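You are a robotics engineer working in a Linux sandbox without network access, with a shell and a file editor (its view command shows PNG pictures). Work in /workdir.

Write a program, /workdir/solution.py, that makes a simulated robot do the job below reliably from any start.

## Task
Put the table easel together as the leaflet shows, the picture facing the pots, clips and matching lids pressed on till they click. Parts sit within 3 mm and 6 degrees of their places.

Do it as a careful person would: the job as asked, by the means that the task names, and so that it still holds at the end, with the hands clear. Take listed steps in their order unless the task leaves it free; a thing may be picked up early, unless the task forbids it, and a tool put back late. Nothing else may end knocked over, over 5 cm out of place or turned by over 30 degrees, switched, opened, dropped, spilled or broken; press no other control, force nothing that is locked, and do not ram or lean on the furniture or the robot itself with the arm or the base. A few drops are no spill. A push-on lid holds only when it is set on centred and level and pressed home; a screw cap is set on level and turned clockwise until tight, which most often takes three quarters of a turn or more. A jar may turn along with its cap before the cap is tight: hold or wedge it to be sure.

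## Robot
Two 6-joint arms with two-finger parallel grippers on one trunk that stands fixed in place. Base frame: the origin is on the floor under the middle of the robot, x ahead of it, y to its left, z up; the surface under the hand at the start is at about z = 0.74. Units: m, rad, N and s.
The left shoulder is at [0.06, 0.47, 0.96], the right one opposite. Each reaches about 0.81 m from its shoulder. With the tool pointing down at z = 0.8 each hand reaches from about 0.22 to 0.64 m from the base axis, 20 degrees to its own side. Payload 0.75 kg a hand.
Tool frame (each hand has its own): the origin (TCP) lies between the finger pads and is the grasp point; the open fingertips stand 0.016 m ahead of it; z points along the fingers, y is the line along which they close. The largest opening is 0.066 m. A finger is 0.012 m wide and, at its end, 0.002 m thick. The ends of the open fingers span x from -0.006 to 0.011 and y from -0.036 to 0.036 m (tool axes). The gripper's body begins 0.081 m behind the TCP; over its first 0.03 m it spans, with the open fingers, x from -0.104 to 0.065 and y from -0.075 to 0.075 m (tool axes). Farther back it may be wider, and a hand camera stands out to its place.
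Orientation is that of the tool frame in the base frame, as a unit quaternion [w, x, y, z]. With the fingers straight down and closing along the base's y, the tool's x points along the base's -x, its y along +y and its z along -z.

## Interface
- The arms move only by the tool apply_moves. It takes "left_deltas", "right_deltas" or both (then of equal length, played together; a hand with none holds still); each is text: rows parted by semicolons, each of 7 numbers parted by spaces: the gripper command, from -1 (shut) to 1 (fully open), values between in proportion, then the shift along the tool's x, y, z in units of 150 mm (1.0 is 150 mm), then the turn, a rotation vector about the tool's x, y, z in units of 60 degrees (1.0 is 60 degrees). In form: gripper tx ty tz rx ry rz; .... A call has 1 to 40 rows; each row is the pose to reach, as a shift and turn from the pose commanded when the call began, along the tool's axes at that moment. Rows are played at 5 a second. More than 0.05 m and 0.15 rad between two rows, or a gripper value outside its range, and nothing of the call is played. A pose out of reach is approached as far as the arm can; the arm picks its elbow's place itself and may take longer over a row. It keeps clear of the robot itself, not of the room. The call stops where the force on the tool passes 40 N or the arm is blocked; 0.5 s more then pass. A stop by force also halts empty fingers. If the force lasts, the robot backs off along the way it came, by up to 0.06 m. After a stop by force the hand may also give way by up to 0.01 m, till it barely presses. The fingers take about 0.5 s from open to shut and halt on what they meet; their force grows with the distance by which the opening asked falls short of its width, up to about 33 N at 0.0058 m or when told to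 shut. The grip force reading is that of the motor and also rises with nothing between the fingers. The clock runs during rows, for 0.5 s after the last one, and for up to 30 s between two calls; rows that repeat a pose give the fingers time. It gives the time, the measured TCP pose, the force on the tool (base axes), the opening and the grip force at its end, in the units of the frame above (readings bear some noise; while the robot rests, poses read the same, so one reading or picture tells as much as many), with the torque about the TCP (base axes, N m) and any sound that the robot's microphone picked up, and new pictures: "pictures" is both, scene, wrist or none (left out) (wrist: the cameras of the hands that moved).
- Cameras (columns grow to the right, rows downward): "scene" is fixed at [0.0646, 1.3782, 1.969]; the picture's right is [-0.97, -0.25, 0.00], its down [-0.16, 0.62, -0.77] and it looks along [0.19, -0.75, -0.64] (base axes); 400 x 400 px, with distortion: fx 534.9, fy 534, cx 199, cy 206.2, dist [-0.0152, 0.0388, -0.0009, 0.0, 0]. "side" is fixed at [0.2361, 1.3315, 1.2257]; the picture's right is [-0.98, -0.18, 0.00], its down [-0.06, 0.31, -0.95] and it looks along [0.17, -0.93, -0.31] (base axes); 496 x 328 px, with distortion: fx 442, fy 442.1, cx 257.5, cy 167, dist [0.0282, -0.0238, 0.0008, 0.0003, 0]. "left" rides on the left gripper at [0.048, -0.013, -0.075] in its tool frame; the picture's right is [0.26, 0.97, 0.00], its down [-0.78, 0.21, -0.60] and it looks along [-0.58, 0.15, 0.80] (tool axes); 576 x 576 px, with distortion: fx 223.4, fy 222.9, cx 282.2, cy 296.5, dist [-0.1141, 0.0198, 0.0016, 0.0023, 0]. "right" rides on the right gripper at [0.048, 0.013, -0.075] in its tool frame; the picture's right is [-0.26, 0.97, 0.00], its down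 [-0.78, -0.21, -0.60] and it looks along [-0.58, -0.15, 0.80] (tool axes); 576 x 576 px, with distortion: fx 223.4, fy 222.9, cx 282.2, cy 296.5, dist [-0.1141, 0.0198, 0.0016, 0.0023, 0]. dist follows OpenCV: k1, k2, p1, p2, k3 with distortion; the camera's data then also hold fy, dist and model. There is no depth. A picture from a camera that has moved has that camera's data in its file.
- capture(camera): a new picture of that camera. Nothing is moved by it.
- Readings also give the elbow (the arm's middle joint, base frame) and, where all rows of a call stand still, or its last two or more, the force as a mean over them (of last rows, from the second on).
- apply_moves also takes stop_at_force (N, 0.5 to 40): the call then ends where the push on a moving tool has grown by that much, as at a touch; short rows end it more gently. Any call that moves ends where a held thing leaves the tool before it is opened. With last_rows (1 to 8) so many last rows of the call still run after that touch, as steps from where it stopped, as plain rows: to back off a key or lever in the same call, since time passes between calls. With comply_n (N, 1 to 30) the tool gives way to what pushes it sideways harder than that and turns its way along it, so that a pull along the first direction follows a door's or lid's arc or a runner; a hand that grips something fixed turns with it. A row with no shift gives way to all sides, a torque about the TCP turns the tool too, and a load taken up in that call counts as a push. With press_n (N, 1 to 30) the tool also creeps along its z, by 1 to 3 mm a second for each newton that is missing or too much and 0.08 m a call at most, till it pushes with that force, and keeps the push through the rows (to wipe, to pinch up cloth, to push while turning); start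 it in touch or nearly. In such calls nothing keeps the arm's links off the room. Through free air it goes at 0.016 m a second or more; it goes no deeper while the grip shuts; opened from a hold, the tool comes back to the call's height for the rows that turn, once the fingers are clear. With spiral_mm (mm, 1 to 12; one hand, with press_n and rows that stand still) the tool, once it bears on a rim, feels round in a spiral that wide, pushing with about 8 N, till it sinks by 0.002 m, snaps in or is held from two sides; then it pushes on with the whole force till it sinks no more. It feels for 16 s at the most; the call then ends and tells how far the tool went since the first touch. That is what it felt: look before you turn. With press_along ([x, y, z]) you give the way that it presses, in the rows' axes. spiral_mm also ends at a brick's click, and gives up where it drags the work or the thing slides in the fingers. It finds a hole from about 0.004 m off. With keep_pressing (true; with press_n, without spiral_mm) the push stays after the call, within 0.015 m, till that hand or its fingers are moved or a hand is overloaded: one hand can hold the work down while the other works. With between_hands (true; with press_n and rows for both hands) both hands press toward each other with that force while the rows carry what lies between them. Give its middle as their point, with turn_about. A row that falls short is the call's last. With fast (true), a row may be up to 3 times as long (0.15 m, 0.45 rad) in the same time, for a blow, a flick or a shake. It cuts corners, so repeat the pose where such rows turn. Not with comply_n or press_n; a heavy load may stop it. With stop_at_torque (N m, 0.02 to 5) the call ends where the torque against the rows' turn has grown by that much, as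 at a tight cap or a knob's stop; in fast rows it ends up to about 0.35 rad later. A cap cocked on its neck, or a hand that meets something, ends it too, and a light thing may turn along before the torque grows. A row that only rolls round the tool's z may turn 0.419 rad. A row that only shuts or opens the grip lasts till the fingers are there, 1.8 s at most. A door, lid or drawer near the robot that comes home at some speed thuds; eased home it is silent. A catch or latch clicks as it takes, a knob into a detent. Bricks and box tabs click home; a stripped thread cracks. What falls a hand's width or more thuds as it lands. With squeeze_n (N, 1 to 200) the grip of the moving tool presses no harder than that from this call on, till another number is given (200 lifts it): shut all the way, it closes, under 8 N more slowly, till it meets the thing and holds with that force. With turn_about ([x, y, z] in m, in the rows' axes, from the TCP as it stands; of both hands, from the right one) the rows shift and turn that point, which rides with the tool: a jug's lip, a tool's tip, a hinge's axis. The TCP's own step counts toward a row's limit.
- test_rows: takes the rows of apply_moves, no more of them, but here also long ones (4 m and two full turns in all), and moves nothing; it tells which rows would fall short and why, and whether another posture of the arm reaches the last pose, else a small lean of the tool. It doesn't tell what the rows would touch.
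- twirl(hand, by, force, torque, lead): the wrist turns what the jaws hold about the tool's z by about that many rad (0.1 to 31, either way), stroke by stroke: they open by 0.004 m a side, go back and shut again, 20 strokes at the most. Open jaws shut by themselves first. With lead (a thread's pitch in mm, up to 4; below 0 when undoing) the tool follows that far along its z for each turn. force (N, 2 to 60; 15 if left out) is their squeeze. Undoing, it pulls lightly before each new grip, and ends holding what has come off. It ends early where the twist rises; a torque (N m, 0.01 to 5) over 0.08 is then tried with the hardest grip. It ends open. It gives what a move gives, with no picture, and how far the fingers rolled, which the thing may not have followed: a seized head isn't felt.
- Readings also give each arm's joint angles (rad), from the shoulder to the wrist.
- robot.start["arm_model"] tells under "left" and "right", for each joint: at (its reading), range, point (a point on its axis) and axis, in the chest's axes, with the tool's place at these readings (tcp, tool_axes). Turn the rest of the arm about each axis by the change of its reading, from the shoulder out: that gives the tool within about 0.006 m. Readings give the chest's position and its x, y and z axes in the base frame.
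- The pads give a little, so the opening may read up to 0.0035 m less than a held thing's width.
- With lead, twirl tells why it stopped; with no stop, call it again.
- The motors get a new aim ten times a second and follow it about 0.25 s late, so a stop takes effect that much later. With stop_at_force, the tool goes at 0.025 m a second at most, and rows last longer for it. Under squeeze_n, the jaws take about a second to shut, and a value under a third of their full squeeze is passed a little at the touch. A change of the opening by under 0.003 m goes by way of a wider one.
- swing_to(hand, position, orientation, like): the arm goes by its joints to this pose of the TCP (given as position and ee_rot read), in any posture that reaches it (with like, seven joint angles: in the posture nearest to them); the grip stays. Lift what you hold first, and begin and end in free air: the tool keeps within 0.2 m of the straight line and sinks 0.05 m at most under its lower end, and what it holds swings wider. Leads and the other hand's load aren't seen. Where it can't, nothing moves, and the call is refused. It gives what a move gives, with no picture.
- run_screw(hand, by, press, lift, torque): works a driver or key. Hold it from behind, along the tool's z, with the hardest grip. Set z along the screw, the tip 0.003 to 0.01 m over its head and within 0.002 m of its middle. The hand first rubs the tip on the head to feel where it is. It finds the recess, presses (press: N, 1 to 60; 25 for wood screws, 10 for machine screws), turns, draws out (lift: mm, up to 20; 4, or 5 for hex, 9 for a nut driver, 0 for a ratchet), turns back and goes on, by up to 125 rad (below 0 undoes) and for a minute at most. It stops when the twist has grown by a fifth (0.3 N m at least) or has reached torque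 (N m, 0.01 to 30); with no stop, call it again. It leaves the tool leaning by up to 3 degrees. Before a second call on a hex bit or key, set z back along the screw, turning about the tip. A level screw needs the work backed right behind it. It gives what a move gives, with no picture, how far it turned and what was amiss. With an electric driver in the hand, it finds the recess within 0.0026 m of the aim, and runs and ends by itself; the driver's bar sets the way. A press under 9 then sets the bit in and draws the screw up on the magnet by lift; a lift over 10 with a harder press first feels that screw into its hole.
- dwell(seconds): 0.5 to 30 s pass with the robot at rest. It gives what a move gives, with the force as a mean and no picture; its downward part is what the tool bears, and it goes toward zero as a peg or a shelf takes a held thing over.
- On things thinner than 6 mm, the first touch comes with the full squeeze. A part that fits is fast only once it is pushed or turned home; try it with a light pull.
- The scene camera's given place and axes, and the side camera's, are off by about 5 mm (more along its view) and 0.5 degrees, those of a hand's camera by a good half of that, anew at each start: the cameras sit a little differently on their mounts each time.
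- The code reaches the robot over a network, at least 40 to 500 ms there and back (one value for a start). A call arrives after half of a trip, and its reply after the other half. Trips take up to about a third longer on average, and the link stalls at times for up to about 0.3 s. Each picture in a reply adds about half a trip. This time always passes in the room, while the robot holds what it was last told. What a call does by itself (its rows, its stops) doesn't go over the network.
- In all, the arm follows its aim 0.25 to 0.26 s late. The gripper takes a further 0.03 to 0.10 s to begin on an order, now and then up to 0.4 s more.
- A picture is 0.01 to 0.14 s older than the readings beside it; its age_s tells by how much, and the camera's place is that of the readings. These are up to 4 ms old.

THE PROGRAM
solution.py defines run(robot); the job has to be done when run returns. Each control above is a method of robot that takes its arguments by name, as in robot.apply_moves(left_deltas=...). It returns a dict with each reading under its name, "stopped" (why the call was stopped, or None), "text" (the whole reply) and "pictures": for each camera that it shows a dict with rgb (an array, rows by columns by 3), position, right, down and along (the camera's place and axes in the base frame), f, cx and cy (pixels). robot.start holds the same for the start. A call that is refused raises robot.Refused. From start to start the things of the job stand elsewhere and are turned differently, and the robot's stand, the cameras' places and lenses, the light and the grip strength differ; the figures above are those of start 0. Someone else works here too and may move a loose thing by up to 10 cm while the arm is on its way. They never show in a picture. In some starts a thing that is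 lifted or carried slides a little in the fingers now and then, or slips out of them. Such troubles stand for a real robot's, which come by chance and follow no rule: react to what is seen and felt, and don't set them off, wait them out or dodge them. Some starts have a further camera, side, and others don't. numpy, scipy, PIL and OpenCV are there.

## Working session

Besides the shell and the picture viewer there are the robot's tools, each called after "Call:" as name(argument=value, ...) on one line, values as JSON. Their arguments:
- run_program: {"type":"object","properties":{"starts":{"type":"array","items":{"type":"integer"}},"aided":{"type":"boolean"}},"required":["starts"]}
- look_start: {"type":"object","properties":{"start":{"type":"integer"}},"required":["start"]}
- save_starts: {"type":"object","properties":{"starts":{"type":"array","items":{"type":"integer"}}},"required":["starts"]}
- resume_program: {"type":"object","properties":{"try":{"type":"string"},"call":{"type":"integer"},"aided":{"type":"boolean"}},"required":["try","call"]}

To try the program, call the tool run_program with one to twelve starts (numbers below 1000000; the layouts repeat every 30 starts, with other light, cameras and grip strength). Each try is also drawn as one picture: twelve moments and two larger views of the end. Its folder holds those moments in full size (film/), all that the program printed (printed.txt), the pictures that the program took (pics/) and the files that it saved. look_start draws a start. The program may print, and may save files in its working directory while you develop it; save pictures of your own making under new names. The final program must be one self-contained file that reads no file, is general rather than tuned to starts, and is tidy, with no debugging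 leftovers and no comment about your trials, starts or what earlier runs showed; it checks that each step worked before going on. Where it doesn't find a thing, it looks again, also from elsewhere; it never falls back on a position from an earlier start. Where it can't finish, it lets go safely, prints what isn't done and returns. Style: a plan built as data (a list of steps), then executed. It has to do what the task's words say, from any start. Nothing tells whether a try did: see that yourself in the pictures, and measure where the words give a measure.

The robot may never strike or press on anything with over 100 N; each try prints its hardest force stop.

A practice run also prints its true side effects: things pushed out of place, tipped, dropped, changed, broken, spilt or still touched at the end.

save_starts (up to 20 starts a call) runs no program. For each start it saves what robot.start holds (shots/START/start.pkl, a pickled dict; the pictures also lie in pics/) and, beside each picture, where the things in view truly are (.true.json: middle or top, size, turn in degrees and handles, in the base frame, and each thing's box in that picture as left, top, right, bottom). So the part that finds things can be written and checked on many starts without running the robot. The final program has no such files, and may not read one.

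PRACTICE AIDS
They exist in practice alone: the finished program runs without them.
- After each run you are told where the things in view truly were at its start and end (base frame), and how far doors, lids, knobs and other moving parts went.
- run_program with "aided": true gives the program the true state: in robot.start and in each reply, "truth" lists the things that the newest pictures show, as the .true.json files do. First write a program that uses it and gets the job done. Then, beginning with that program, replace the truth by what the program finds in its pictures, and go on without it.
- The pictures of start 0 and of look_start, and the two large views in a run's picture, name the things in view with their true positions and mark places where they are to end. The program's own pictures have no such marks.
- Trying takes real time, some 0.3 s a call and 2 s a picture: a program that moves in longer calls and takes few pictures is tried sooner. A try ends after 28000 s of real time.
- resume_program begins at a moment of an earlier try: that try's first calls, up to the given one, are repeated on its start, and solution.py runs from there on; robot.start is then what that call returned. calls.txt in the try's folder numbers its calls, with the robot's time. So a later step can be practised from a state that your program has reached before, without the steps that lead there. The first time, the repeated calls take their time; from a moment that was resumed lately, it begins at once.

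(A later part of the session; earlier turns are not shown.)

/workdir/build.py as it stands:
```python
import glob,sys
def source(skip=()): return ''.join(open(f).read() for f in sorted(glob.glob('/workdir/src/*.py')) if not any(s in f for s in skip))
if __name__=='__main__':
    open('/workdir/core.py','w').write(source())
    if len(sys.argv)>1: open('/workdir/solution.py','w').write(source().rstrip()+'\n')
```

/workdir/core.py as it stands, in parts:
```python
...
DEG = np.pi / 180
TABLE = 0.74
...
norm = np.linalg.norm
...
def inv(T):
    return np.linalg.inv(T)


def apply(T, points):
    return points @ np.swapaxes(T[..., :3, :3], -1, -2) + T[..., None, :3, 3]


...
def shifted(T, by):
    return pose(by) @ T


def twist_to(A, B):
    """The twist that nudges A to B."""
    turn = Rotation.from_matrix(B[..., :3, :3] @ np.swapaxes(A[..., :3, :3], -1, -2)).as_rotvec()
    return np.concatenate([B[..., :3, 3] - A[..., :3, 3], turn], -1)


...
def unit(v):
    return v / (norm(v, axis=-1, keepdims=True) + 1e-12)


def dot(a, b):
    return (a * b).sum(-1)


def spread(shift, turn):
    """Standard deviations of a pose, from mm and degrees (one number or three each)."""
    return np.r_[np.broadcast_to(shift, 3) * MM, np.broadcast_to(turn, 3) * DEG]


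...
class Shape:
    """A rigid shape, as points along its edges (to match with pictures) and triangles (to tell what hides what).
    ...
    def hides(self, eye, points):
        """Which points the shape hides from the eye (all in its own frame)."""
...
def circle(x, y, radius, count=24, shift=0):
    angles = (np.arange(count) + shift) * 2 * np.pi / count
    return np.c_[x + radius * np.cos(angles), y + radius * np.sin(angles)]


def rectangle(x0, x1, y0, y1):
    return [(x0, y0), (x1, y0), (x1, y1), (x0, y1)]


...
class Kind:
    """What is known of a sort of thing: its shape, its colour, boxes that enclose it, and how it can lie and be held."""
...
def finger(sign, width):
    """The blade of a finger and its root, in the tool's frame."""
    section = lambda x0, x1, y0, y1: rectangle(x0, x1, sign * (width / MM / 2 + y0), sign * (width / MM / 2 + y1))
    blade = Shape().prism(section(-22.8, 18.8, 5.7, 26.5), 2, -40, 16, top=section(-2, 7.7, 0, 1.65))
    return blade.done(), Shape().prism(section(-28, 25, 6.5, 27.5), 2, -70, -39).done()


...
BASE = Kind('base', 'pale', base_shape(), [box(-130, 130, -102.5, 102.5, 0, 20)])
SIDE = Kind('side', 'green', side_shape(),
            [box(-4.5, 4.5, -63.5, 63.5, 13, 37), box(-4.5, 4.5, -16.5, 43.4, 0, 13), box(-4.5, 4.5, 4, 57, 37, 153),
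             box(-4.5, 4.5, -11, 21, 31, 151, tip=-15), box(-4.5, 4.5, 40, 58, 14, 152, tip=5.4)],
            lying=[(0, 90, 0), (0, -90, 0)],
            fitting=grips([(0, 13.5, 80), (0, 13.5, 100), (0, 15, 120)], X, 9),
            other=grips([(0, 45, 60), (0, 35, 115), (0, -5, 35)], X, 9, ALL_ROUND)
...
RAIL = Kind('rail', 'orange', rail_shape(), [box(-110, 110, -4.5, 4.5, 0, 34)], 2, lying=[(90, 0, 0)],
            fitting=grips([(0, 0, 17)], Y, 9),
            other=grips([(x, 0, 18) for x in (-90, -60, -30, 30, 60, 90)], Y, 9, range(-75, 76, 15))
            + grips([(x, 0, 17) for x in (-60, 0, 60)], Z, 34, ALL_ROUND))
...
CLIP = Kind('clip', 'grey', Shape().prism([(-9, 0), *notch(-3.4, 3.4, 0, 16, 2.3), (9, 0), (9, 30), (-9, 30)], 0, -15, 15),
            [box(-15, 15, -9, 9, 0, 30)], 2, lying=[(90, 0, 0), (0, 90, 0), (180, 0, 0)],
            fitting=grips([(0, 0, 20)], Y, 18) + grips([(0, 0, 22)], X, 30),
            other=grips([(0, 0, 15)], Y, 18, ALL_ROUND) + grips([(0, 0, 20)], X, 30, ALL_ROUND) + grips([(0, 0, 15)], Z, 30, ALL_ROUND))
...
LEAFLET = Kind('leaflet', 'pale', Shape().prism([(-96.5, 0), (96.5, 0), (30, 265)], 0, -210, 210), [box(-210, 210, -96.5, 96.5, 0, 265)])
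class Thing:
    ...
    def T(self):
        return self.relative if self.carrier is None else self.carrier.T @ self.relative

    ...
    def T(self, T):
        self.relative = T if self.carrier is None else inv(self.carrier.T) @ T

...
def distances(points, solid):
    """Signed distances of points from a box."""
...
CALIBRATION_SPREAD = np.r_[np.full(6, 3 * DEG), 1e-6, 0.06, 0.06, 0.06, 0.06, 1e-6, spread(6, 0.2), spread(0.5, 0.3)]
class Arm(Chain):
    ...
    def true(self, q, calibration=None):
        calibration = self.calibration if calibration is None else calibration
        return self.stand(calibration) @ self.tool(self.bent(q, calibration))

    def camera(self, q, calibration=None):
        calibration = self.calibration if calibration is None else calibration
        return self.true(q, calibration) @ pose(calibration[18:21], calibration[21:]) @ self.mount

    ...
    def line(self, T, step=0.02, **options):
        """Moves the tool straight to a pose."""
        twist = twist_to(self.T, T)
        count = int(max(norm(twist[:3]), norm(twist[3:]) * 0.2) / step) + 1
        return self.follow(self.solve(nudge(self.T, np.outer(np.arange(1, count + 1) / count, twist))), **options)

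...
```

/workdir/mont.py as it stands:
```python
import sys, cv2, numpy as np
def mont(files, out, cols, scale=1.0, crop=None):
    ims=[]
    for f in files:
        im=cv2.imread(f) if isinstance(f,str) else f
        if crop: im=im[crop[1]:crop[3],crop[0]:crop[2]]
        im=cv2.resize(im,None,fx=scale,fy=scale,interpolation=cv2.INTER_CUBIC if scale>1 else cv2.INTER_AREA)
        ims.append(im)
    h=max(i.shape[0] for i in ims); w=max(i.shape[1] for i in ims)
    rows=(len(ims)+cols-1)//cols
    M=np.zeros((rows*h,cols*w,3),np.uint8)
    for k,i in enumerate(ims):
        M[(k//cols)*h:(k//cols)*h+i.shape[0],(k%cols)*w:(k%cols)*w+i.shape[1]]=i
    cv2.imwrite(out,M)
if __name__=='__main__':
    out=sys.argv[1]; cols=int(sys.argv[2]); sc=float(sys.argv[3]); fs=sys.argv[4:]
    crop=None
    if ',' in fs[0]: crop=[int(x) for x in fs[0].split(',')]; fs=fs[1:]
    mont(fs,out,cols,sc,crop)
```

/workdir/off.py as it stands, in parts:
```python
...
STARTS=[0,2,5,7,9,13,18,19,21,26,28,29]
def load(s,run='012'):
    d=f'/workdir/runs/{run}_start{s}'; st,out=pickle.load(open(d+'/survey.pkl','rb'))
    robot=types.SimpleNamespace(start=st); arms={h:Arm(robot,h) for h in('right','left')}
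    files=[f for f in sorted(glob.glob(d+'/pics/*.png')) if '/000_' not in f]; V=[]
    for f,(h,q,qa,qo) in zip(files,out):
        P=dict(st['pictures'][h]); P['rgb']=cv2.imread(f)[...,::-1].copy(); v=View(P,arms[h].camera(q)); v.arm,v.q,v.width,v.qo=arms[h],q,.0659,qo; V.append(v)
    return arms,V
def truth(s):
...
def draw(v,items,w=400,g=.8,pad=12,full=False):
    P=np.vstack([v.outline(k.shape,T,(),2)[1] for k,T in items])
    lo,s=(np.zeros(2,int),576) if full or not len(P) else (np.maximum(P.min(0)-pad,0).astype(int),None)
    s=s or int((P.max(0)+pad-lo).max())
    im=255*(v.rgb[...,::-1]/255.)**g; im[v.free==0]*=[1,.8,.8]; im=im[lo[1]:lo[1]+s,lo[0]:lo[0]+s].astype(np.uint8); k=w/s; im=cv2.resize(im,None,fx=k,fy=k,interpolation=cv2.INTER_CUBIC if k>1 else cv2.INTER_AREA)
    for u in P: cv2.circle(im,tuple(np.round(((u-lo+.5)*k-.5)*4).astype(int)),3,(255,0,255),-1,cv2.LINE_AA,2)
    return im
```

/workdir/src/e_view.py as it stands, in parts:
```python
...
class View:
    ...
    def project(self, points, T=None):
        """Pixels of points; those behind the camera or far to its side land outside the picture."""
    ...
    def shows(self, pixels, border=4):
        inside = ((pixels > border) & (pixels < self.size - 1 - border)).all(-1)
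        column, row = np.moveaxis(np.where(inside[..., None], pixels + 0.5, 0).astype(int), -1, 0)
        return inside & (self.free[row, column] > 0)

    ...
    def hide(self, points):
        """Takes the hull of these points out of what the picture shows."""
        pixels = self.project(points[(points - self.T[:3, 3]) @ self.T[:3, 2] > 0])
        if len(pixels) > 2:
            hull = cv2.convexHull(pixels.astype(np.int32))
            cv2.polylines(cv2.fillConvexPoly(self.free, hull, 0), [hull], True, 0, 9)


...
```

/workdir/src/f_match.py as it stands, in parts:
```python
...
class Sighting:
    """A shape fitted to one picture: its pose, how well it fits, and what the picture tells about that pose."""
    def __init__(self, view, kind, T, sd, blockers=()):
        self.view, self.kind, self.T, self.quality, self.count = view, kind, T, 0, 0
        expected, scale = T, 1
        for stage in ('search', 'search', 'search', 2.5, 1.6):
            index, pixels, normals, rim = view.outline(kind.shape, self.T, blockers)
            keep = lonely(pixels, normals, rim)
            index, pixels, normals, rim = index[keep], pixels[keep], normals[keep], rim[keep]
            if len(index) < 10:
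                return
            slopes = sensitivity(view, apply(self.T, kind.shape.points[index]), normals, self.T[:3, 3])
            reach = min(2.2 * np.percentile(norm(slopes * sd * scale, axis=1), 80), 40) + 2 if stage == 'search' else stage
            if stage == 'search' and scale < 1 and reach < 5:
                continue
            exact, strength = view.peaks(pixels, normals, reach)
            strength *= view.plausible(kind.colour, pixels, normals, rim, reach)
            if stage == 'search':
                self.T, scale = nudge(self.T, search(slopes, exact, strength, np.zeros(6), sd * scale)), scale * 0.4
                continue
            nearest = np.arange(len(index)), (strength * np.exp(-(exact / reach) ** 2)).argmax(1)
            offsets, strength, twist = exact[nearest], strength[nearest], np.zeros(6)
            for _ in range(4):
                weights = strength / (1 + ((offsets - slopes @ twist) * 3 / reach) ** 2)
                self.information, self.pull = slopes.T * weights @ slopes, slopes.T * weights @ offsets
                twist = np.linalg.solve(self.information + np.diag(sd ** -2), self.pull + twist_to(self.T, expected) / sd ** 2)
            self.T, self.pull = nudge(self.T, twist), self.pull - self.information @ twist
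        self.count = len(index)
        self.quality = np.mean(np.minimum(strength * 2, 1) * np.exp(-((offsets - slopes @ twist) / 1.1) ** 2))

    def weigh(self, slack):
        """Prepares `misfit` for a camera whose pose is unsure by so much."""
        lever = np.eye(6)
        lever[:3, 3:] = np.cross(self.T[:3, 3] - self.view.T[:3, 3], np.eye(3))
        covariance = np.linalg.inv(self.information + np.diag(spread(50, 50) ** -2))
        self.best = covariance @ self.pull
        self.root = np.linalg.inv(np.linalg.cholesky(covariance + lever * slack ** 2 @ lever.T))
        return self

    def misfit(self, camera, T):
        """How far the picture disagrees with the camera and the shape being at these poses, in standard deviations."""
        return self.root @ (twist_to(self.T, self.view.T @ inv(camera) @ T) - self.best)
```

View /workdir/start0/pics/000_side.png

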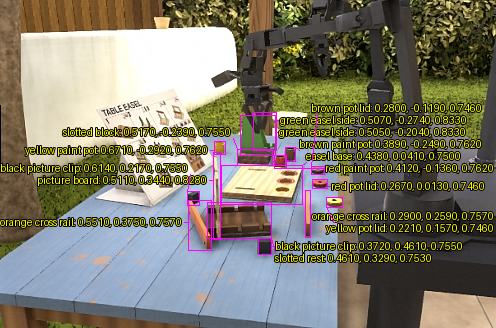

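View /workdir/v/a.png

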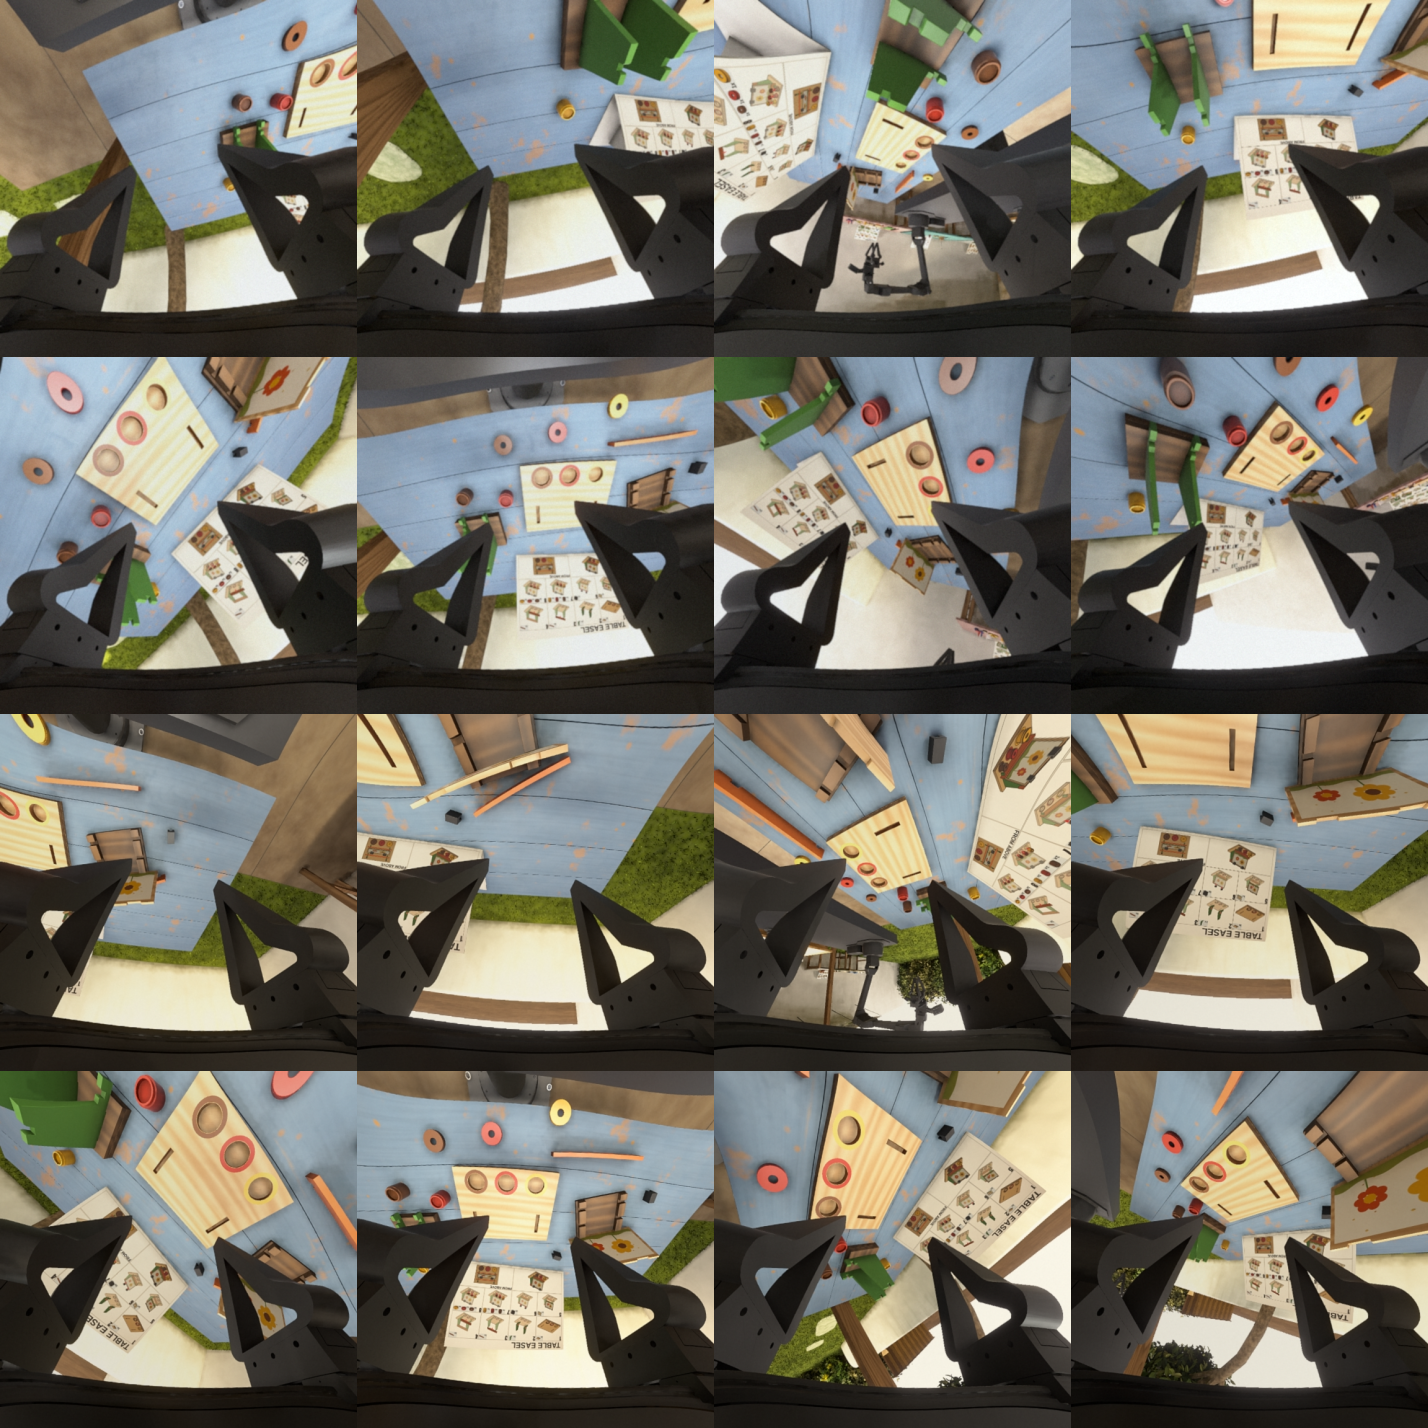

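View /workdir/v/lay.png

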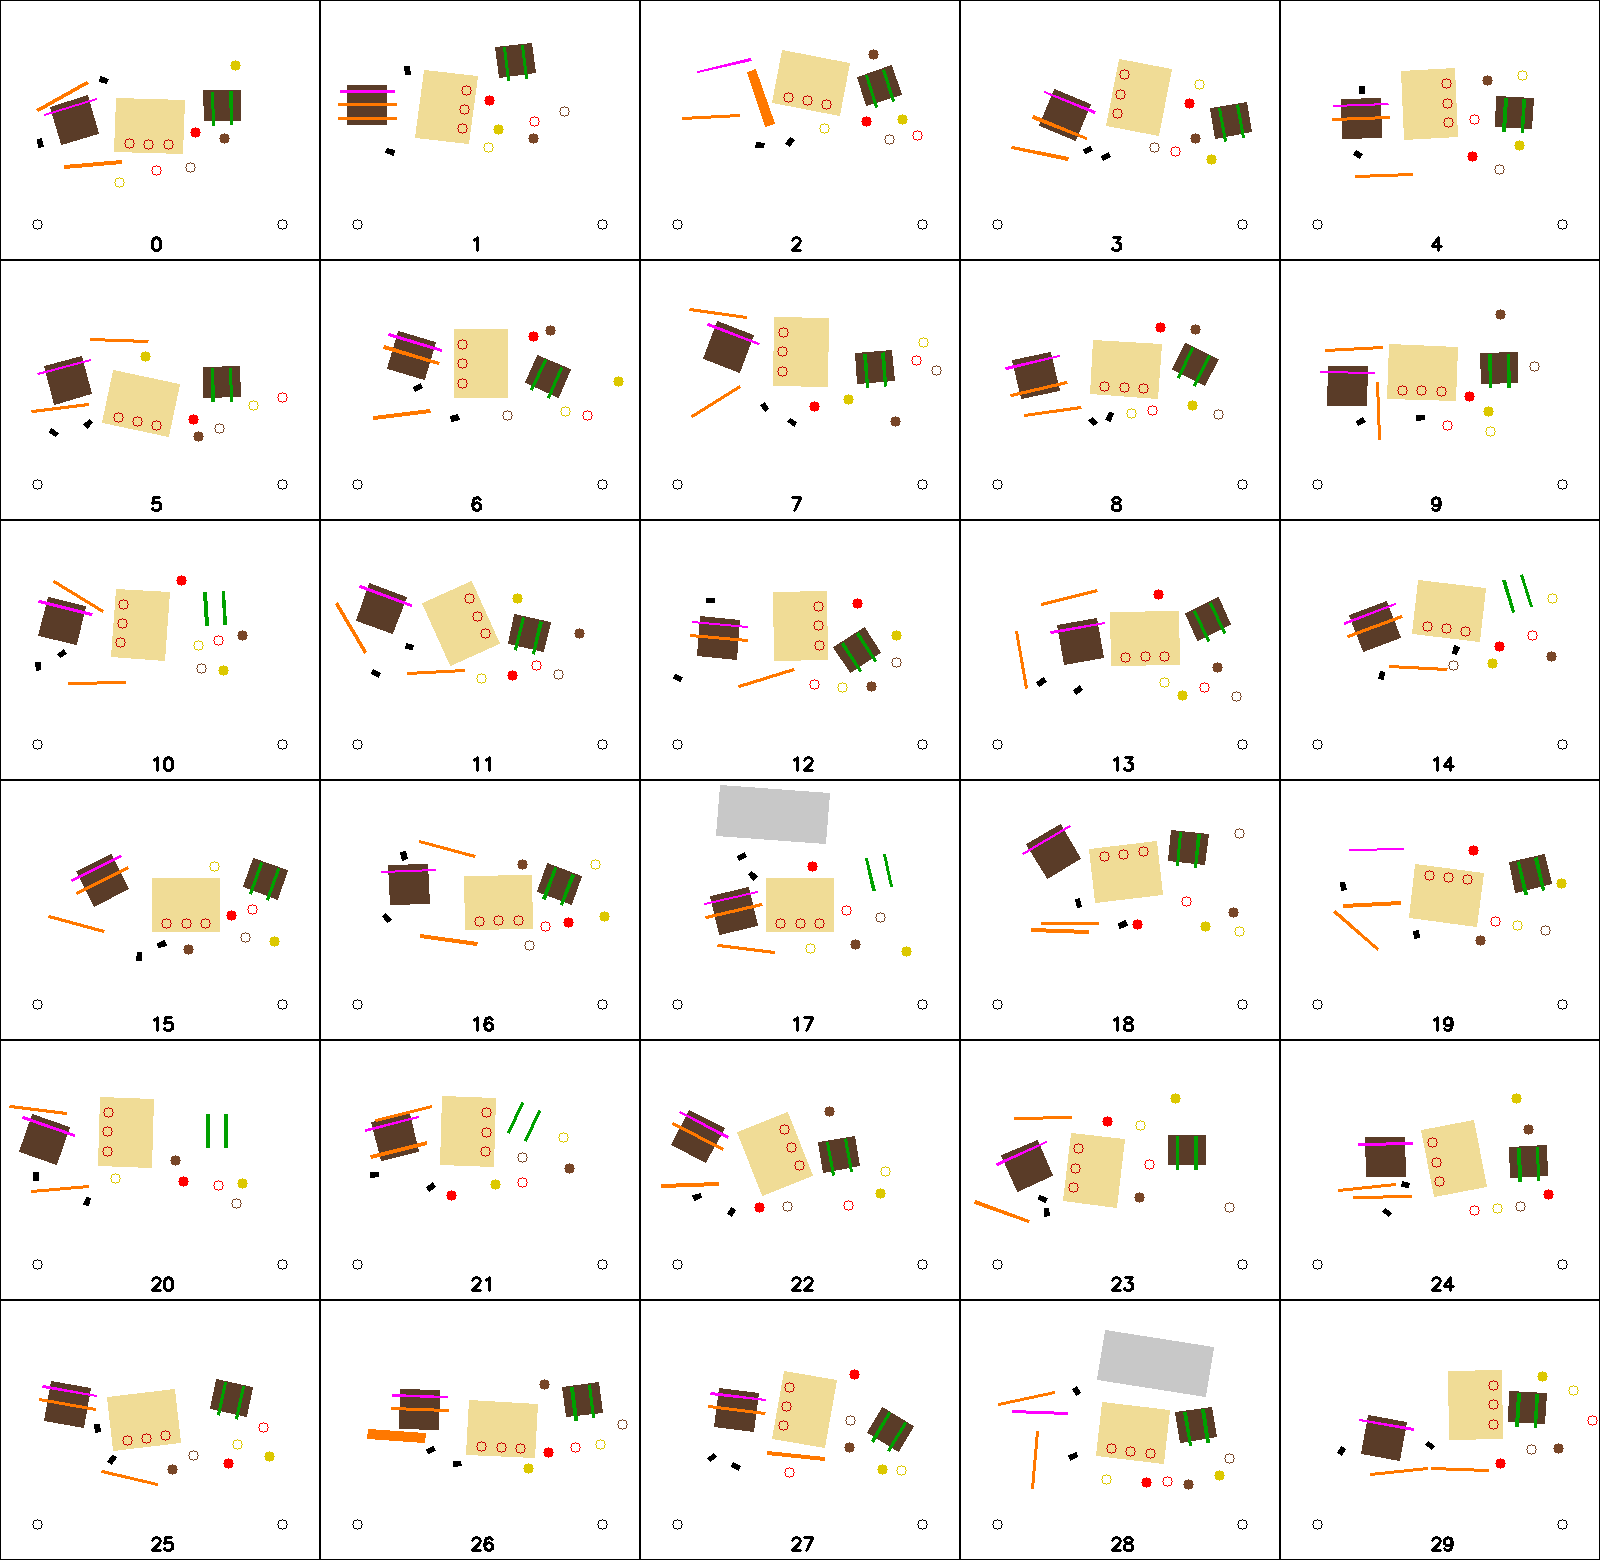

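```bash
cd /workdir && python3 - <<'E'
import re
p='src/f_match.py'; s=open(p).read()
s=s.replace("""        self.view, self.kind, self.T, self.quality, self.count = view, kind, T, 0, 0
""","""        self.view, self.camera, self.kind, self.T, self.quality, self.count = view, view.T, kind, T, 0, 0
""")
s=s.replace("self.T[:3, 3] - self.view.T[:3, 3], np.eye(3))","self.T[:3, 3] - self.camera[:3, 3], np.eye(3))")
s=s.replace("twist_to(self.T, self.view.T @ inv(camera) @ T)","twist_to(self.T, self.camera @ inv(camera) @ T)")
open(p,'w').write(s)
E
python3 build.py
cat > t1.py <<'E'
from off import *
tips=Shape()
for sg in(-1,1):
    b=finger(sg,.0659)[0]; tips.edges+=[e for e in b.edges if e[2]>-.026]; tips.facets+=b.facets
K=Kind('tips',None,tips,[]); K.shape.sharp[:]=False
res={}
for s in STARTS:
    arms,V=load(s); tb=[t for t in truth(s) if t.kind is BASE][0]; t0=time.time(); G=[]
    for h,a in arms.items():
        VV=[v for v in V if v.arm is a]; out=[]
        for v in VV[:8:2]:
            v.T=a.mount; g=Sighting(v,K,np.eye(4),spread(3.5,.01)); out.append(-g.T[:3,3])
        a.mount=shifted(a.mount,np.median(out,0))
        for v in VV:
            v.T=a.camera(v.q); v.free[485:]=0
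            for sg in(-1,1):
                for p in finger(sg,.0659): v.hide(apply(a.true(v.q),p.points))
            g=Sighting(v,BASE,tb.T,spread([25,25,12],3))
            if g.quality>.8 and g.count>60: G.append(g.weigh(spread(.7,.12)))
    def f(x):
        cal=dict(zip(arms.values(),x.reshape(2,-1)*CALIBRATION_SPREAD))
        return np.concatenate([x]+[g.misfit(g.view.arm.camera(g.view.q,cal[g.view.arm]),tb.T) for g in G])
    r=least_squares(f,np.zeros(48),loss='soft_l1',f_scale=2,max_nfev=12)
    for a,c in zip(arms.values(),r.x.reshape(2,-1)*CALIBRATION_SPREAD): a.calibration=c
    e=np.array([twist_to(g.T,g.camera@inv(g.view.arm.camera(g.view.q))@tb.T) for g in G])
    print(s,len(G),'rms mm',(e[:,:3].std(0)*1e3).round(1),'deg',(e[:,3:].std(0)/DEG).round(2),'chi',np.sqrt(np.mean(r.fun[48:]**2)).round(2),round(time.time()-t0,1))
    res[s]={h:(a.mount,a.calibration) for h,a in arms.items()}
pickle.dump(res,open('cal012.pkl','wb'))
for k in range(24): print(k,np.round(np.array([c[k]/CALIBRATION_SPREAD[k] for r in res.values() for m,c in r.values()]).mean(),2),np.round(np.array([c[k]/CALIBRATION_SPREAD[k] for r in res.values() for m,c in r.values()]).std(),2),end=' | ')
E
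python3 t1.py
```

```text
0 13 rms mm [0.9 1.  0.7] deg [0.23 0.31 0.13] chi 0.63 3.0
2 14 rms mm [0.3 0.6 0.7] deg [0.12 0.16 0.08] chi 0.38 3.0
5 11 rms mm [0.5 0.6 0.7] deg [0.13 0.14 0.07] chi 0.42 2.6
7 12 rms mm [1.  1.2 0.9] deg [0.14 0.26 0.25] chi 0.49 2.7
9 15 rms mm [0.6 0.7 0.4] deg [0.25 0.21 0.17] chi 0.33 2.9
13 13 rms mm [0.6 1.3 0.6] deg [0.41 0.17 0.13] chi 0.38 3.0
18 15 rms mm [0.5 0.7 0.6] deg [0.17 0.16 0.08] chi 0.41 3.0
19 14 rms mm [1.2 1.5 1.5] deg [0.4  0.2  0.15] chi 0.82 3.0
21 12 rms mm [0.8 0.9 1. ] deg [0.24 0.33 0.17] chi 0.56 2.6
26 12 rms mm [0.4 0.6 0.7] deg [0.47 0.26 0.16] chi 0.47 2.6
28 13 rms mm [0.4 0.4 0.7] deg [0.27 0.23 0.08] chi 0.3 2.9
29 12 rms mm [0.5 0.4 0.8] deg [0.23 0.17 0.09] chi 0.5 2.7
0 0.07 0.24 | 1 0.01 0.11 | 2 0.0 0.13 | 3 -0.24 0.69 | 4 -0.02 0.52 | 5 -0.1 0.71 | 6 0.0 0.0 | 7 0.04 0.1 | 8 -0.06 0.18 | 9 0.29 0.2 | 10 0.09 0.15 | 11 0.0 0.0 | 12 -0.11 0.82 | 13 0.03 0.45 | 14 0.18 0.17 | 15 0.06 0.52 | 16 0.09 0.63 | 17 -0.01 0.02 | 18 0.39 0.39 | 19 -0.02 0.42 | 20 -0.03 0.07 | 21 0.09 0.5 | 22 0.4 0.51 | 23 0.03 0.06 | 
```

```bash
cd /workdir && sed -i 's/^CALIBRATION_SPREAD = .*/CALIBRATION_SPREAD = np.r_[np.array([1, 0.7, 0.7, 2.5, 2.5, 2.5]) * DEG, 1e-6, 0.02, 0.02, 0.03, 0.03, 1e-6,\n                           spread([6, 6, 3], 0.2), spread(0.5, 0.3)]/' src/g_arm.py && python3 build.py && cat >> off.py <<'E'
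def loadcal(s):
    arms,V=load(s); res=pickle.load(open('/workdir/cal012.pkl','rb'))[s]
    for h,a in arms.items(): a.mount,a.calibration=res[h]
    for v in V:
        a=v.arm; v.T=a.camera(v.q); v.free[485:]=0
        for sg in(-1,1):
            for p in finger(sg,.0659): v.hide(apply(a.true(v.q),p.points))
    return arms,V
E
cat > t2.py <<'E'
from off import *
S={}
rng=np.random.default_rng(0)
def surf(shape,n):
    c=shape.corners; area=norm(np.cross(c[:,1]-c[:,0],c[:,2]-c[:,0]),axis=1)*(shape.weights>0); i=rng.choice(len(c),n,p=area/area.sum())
    w=rng.dirichlet([1,1,1],n); return (c[i]*w[...,None]).sum(1),shape.facing[i]
for s in STARTS:
    arms,V=loadcal(s); TT=truth(s)
    for k,v in enumerate(V):
        rgb=v.rgb.astype(float); blue=(rgb[...,2]>rgb[...,0]*1.15+5)&(rgb[...,2]>rgb[...,1]*.97)&(v.free>0)
        if blue.sum()<500: print(s,k,'no blue'); continue
        ref=np.median(rgb[blue],0)
        if k in(0,3,6,8,11,14): print(s,k,ref,end=';')
        bl=[(t.kind.shape,t.T) for t in TT]
        items=[]
        for t in TT:
            if t.kind is LEAFLET: continue
            P,N=surf(t.kind.shape,120); 
            ok=cKDTree(t.kind.shape.points).query(P)[0]>(.0015 if t.kind.round else .003)
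            if t.kind in(SIDE,RAIL,CLIP): ok&=np.min([distances(P,b) for b in t.kind.boxes],0)<1e-4
            P=apply(t.T,P[ok]); N=N[ok]@t.T[:3,:3].T; P=P[dot(unit(v.T[:3,3]-P),N)>.3]
            items.append((t.kind.name,P))
        items.append(('table',np.c_[rng.uniform(.25,.7,300),rng.uniform(-.5,.5,300),np.full(300,TABLE)]))
        for n,P in items:
            P=P[v.shows(v.project(P))&(norm(P-v.T[:3,3],axis=1)<(.45 if n!='table' else .7))]
            for b,T in bl:
                if len(P): L=apply(inv(T),np.vstack([v.T[:3,3],P])); P=P[~b.hides(L[0],L[1:])]
            if len(P):
                u=(v.project(P)+.5).astype(int); S.setdefault(n,[]).append(np.c_[rgb[u[:,1],u[:,0]],np.tile(ref,(len(u),1)),np.full(len(u),s),np.full(len(u),k)])
    print()
S={k:np.vstack(v) for k,v in S.items()}; pickle.dump(S,open('colours.pkl','wb')); print({k:len(v) for k,v in S.items()})
E
python3 t2.py; python3 -c "import matplotlib; print(matplotlib.__version__)"
```

```text
0 0 [158. 180. 202.];0 3 [141. 161. 182.];0 6 [133. 153. 172.];0 8 [143. 159. 171.];0 11 [132. 148. 158.];0 14 [132. 147. 157.];
2 0 [191. 213. 235.];2 3 [154. 176. 195.];2 6 [196. 219. 242.];2 8 [165. 188. 208.];2 11 [136. 156. 174.];2 14 [166. 191. 213.];
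5 0 [141. 163. 188.];5 3 [ 96. 114. 133.];5 6 [137. 159. 182.];5 8 [133. 162. 195.];5 11 [114. 142. 170.];5 14 [138. 166. 197.];
7 0 [105. 118. 136.];7 3 [ 78.  89. 105.];7 6 [115. 130. 149.];7 8 [119. 136. 157.];7 11 [ 77.  90. 106.];7 14 [102. 119. 140.];
9 0 [128. 156. 185.];9 3 [ 99. 123. 148.];9 6 [134. 161. 187.];9 8 [120. 144. 169.];9 11 [100. 122. 147.];9 14 [124. 149. 174.];
13 0 [181. 202. 225.];13 3 [150. 167. 187.];13 6 [162. 183. 206.];13 8 [141. 157. 176.];13 11 [122. 138. 155.];13 14 [159. 180. 202.];
18 0 [141. 168. 205.];18 3 [115. 140. 174.];18 6 [119. 142. 173.];18 8 [141. 166. 205.];18 11 [114. 137. 168.];18 14 [132. 155. 186.];
19 0 [121. 160. 198.];19 3 [114. 153. 188.];19 6 [138. 180. 215.];19 8 [103. 161. 216.];19 11 [ 89. 141. 189.];19 14 [124. 187. 241.];
21 0 [166. 190. 219.];21 3 [122. 142. 167.];21 6 [149. 172. 200.];21 8 [168. 197. 230.];21 11 [161. 190. 222.];21 14 [169. 199. 234.];
26 0 [139. 162. 183.];26 3 [ 98. 116. 133.];26 6 [141. 164. 186.];26 8 [132. 151. 167.];26 11 [129. 149. 166.];26 14 [151. 173. 191.];
28 0 [149. 164. 182.];28 3 [105. 117. 133.];28 6 [135. 150. 167.];28 8 [129. 142. 155.];28 11 [127. 141. 154.];28 14 [142. 157. 171.];
29 0 [192. 215. 240.];29 3 [152. 172. 193.];29 6 [156. 176. 197.];29 8 [167. 194. 214.];29 11 [140. 164. 183.];29 14 [152. 176. 196.];
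{'brown pot': 411, 'side': 2357, 'slotted block': 1063, 'table': 17518, 'yellow pot': 779, 'brown lid': 772, 'base': 3976, 'red pot': 1009, 'picture': 1735, 'red lid': 1027, 'slotted rest': 733, 'rail': 1541, 'yellow lid': 881, 'clip': 1650}Traceback (most recent call last):
  File "<string>", line 1, in <module>
    import matplotlib; print(matplotlib.__version__)
    ^^^^^^^^^^^^^^^^^
ModuleNotFoundError: No module named 'matplotlib'
```

```bash
cd /workdir && cat > t3.py <<'E'
from off import *
S=pickle.load(open('colours.pkl','rb')); ims=[]
for n,d in sorted(S.items()):
    d=d[np.random.permutation(len(d))[:3000]]
    c=(d[:,:3]+4)/(d[:,3:6]+4)*[130,152,178]
    L=np.log(c); a=L[:,0]-L[:,1]; b=L[:,1]-L[:,2]; val=np.log(c.max(1)/178)
    im=np.full((240,480,3),255,np.uint8)
    for k in np.arange(-1,2,.5):
        cv2.line(im,(int(80+k*110),0),(int(80+k*110),239),(200,200,200) if k else (0,0,0)); cv2.line(im,(0,int(190-k*110)),(479,int(190-k*110)),(200,200,200) if k else (0,0,0))
    for k in(-2,-1.5,-1,-.5,0): cv2.line(im,(int(430+k*80),0),(int(430+k*80),239),(200,200,200) if k else (0,0,0))
    for ai,bi,vi,ci in zip(a,b,val,c):
        col=tuple(int(x) for x in np.clip(ci[::-1]*.9,0,255))
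        cv2.circle(im,(int(80+ai*110),int(190-bi*110)),1,col,-1); cv2.circle(im,(int(430+vi*80),int(190-(ai+bi)*110)),1,col,-1)
    cv2.putText(im,n,(130,20),0,.6,(0,0,0),1); cv2.rectangle(im,(0,0),(479,239),(0,0,255)); ims.append(im)
mont(ims,'v/a.png',3)
E
python3 t3.py
```

```text
(no output)
```

View /workdir/v/a.png

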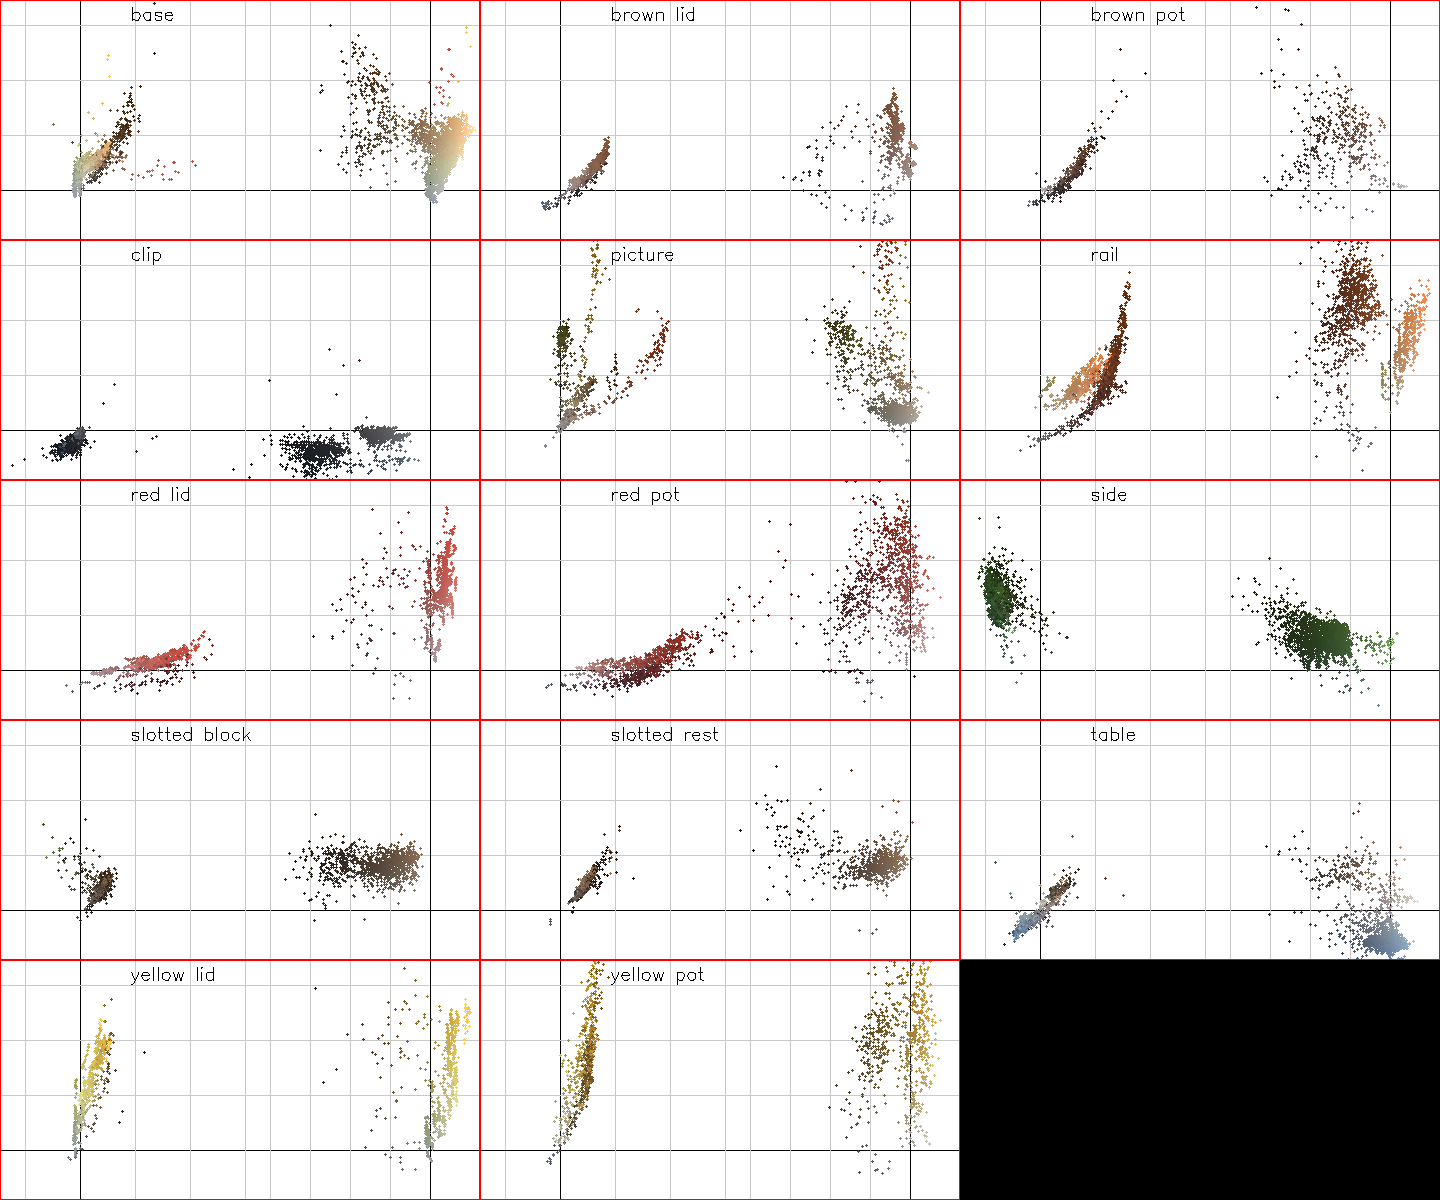

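```bash
cd /workdir && cat > t3.py <<'E'
from off import *
arms,V=loadcal(28); TT=truth(28)
print([t for t in layouts.truth(28) if 'leaf' in t['name']])
L=[t for t in TT if t.kind is LEAFLET][0]
ims=[draw(V[k],[(LEAFLET,L.T)],480,full=True) for k in (1,2,3,9,10,11)]
mont(ims,'v/a.png',3)
E
python3 t3.py
```

```text
[{'name': 'easel leaflet', 'centre': [0.679, -0.137, 0.873], 'size': [0.42, 0.193, 0.265], 'yaw': -99.0, 'tilt': 0, 'foot_top_z': [0.74, 1.005], 'box': [264, 264, 510, 483]}]
```

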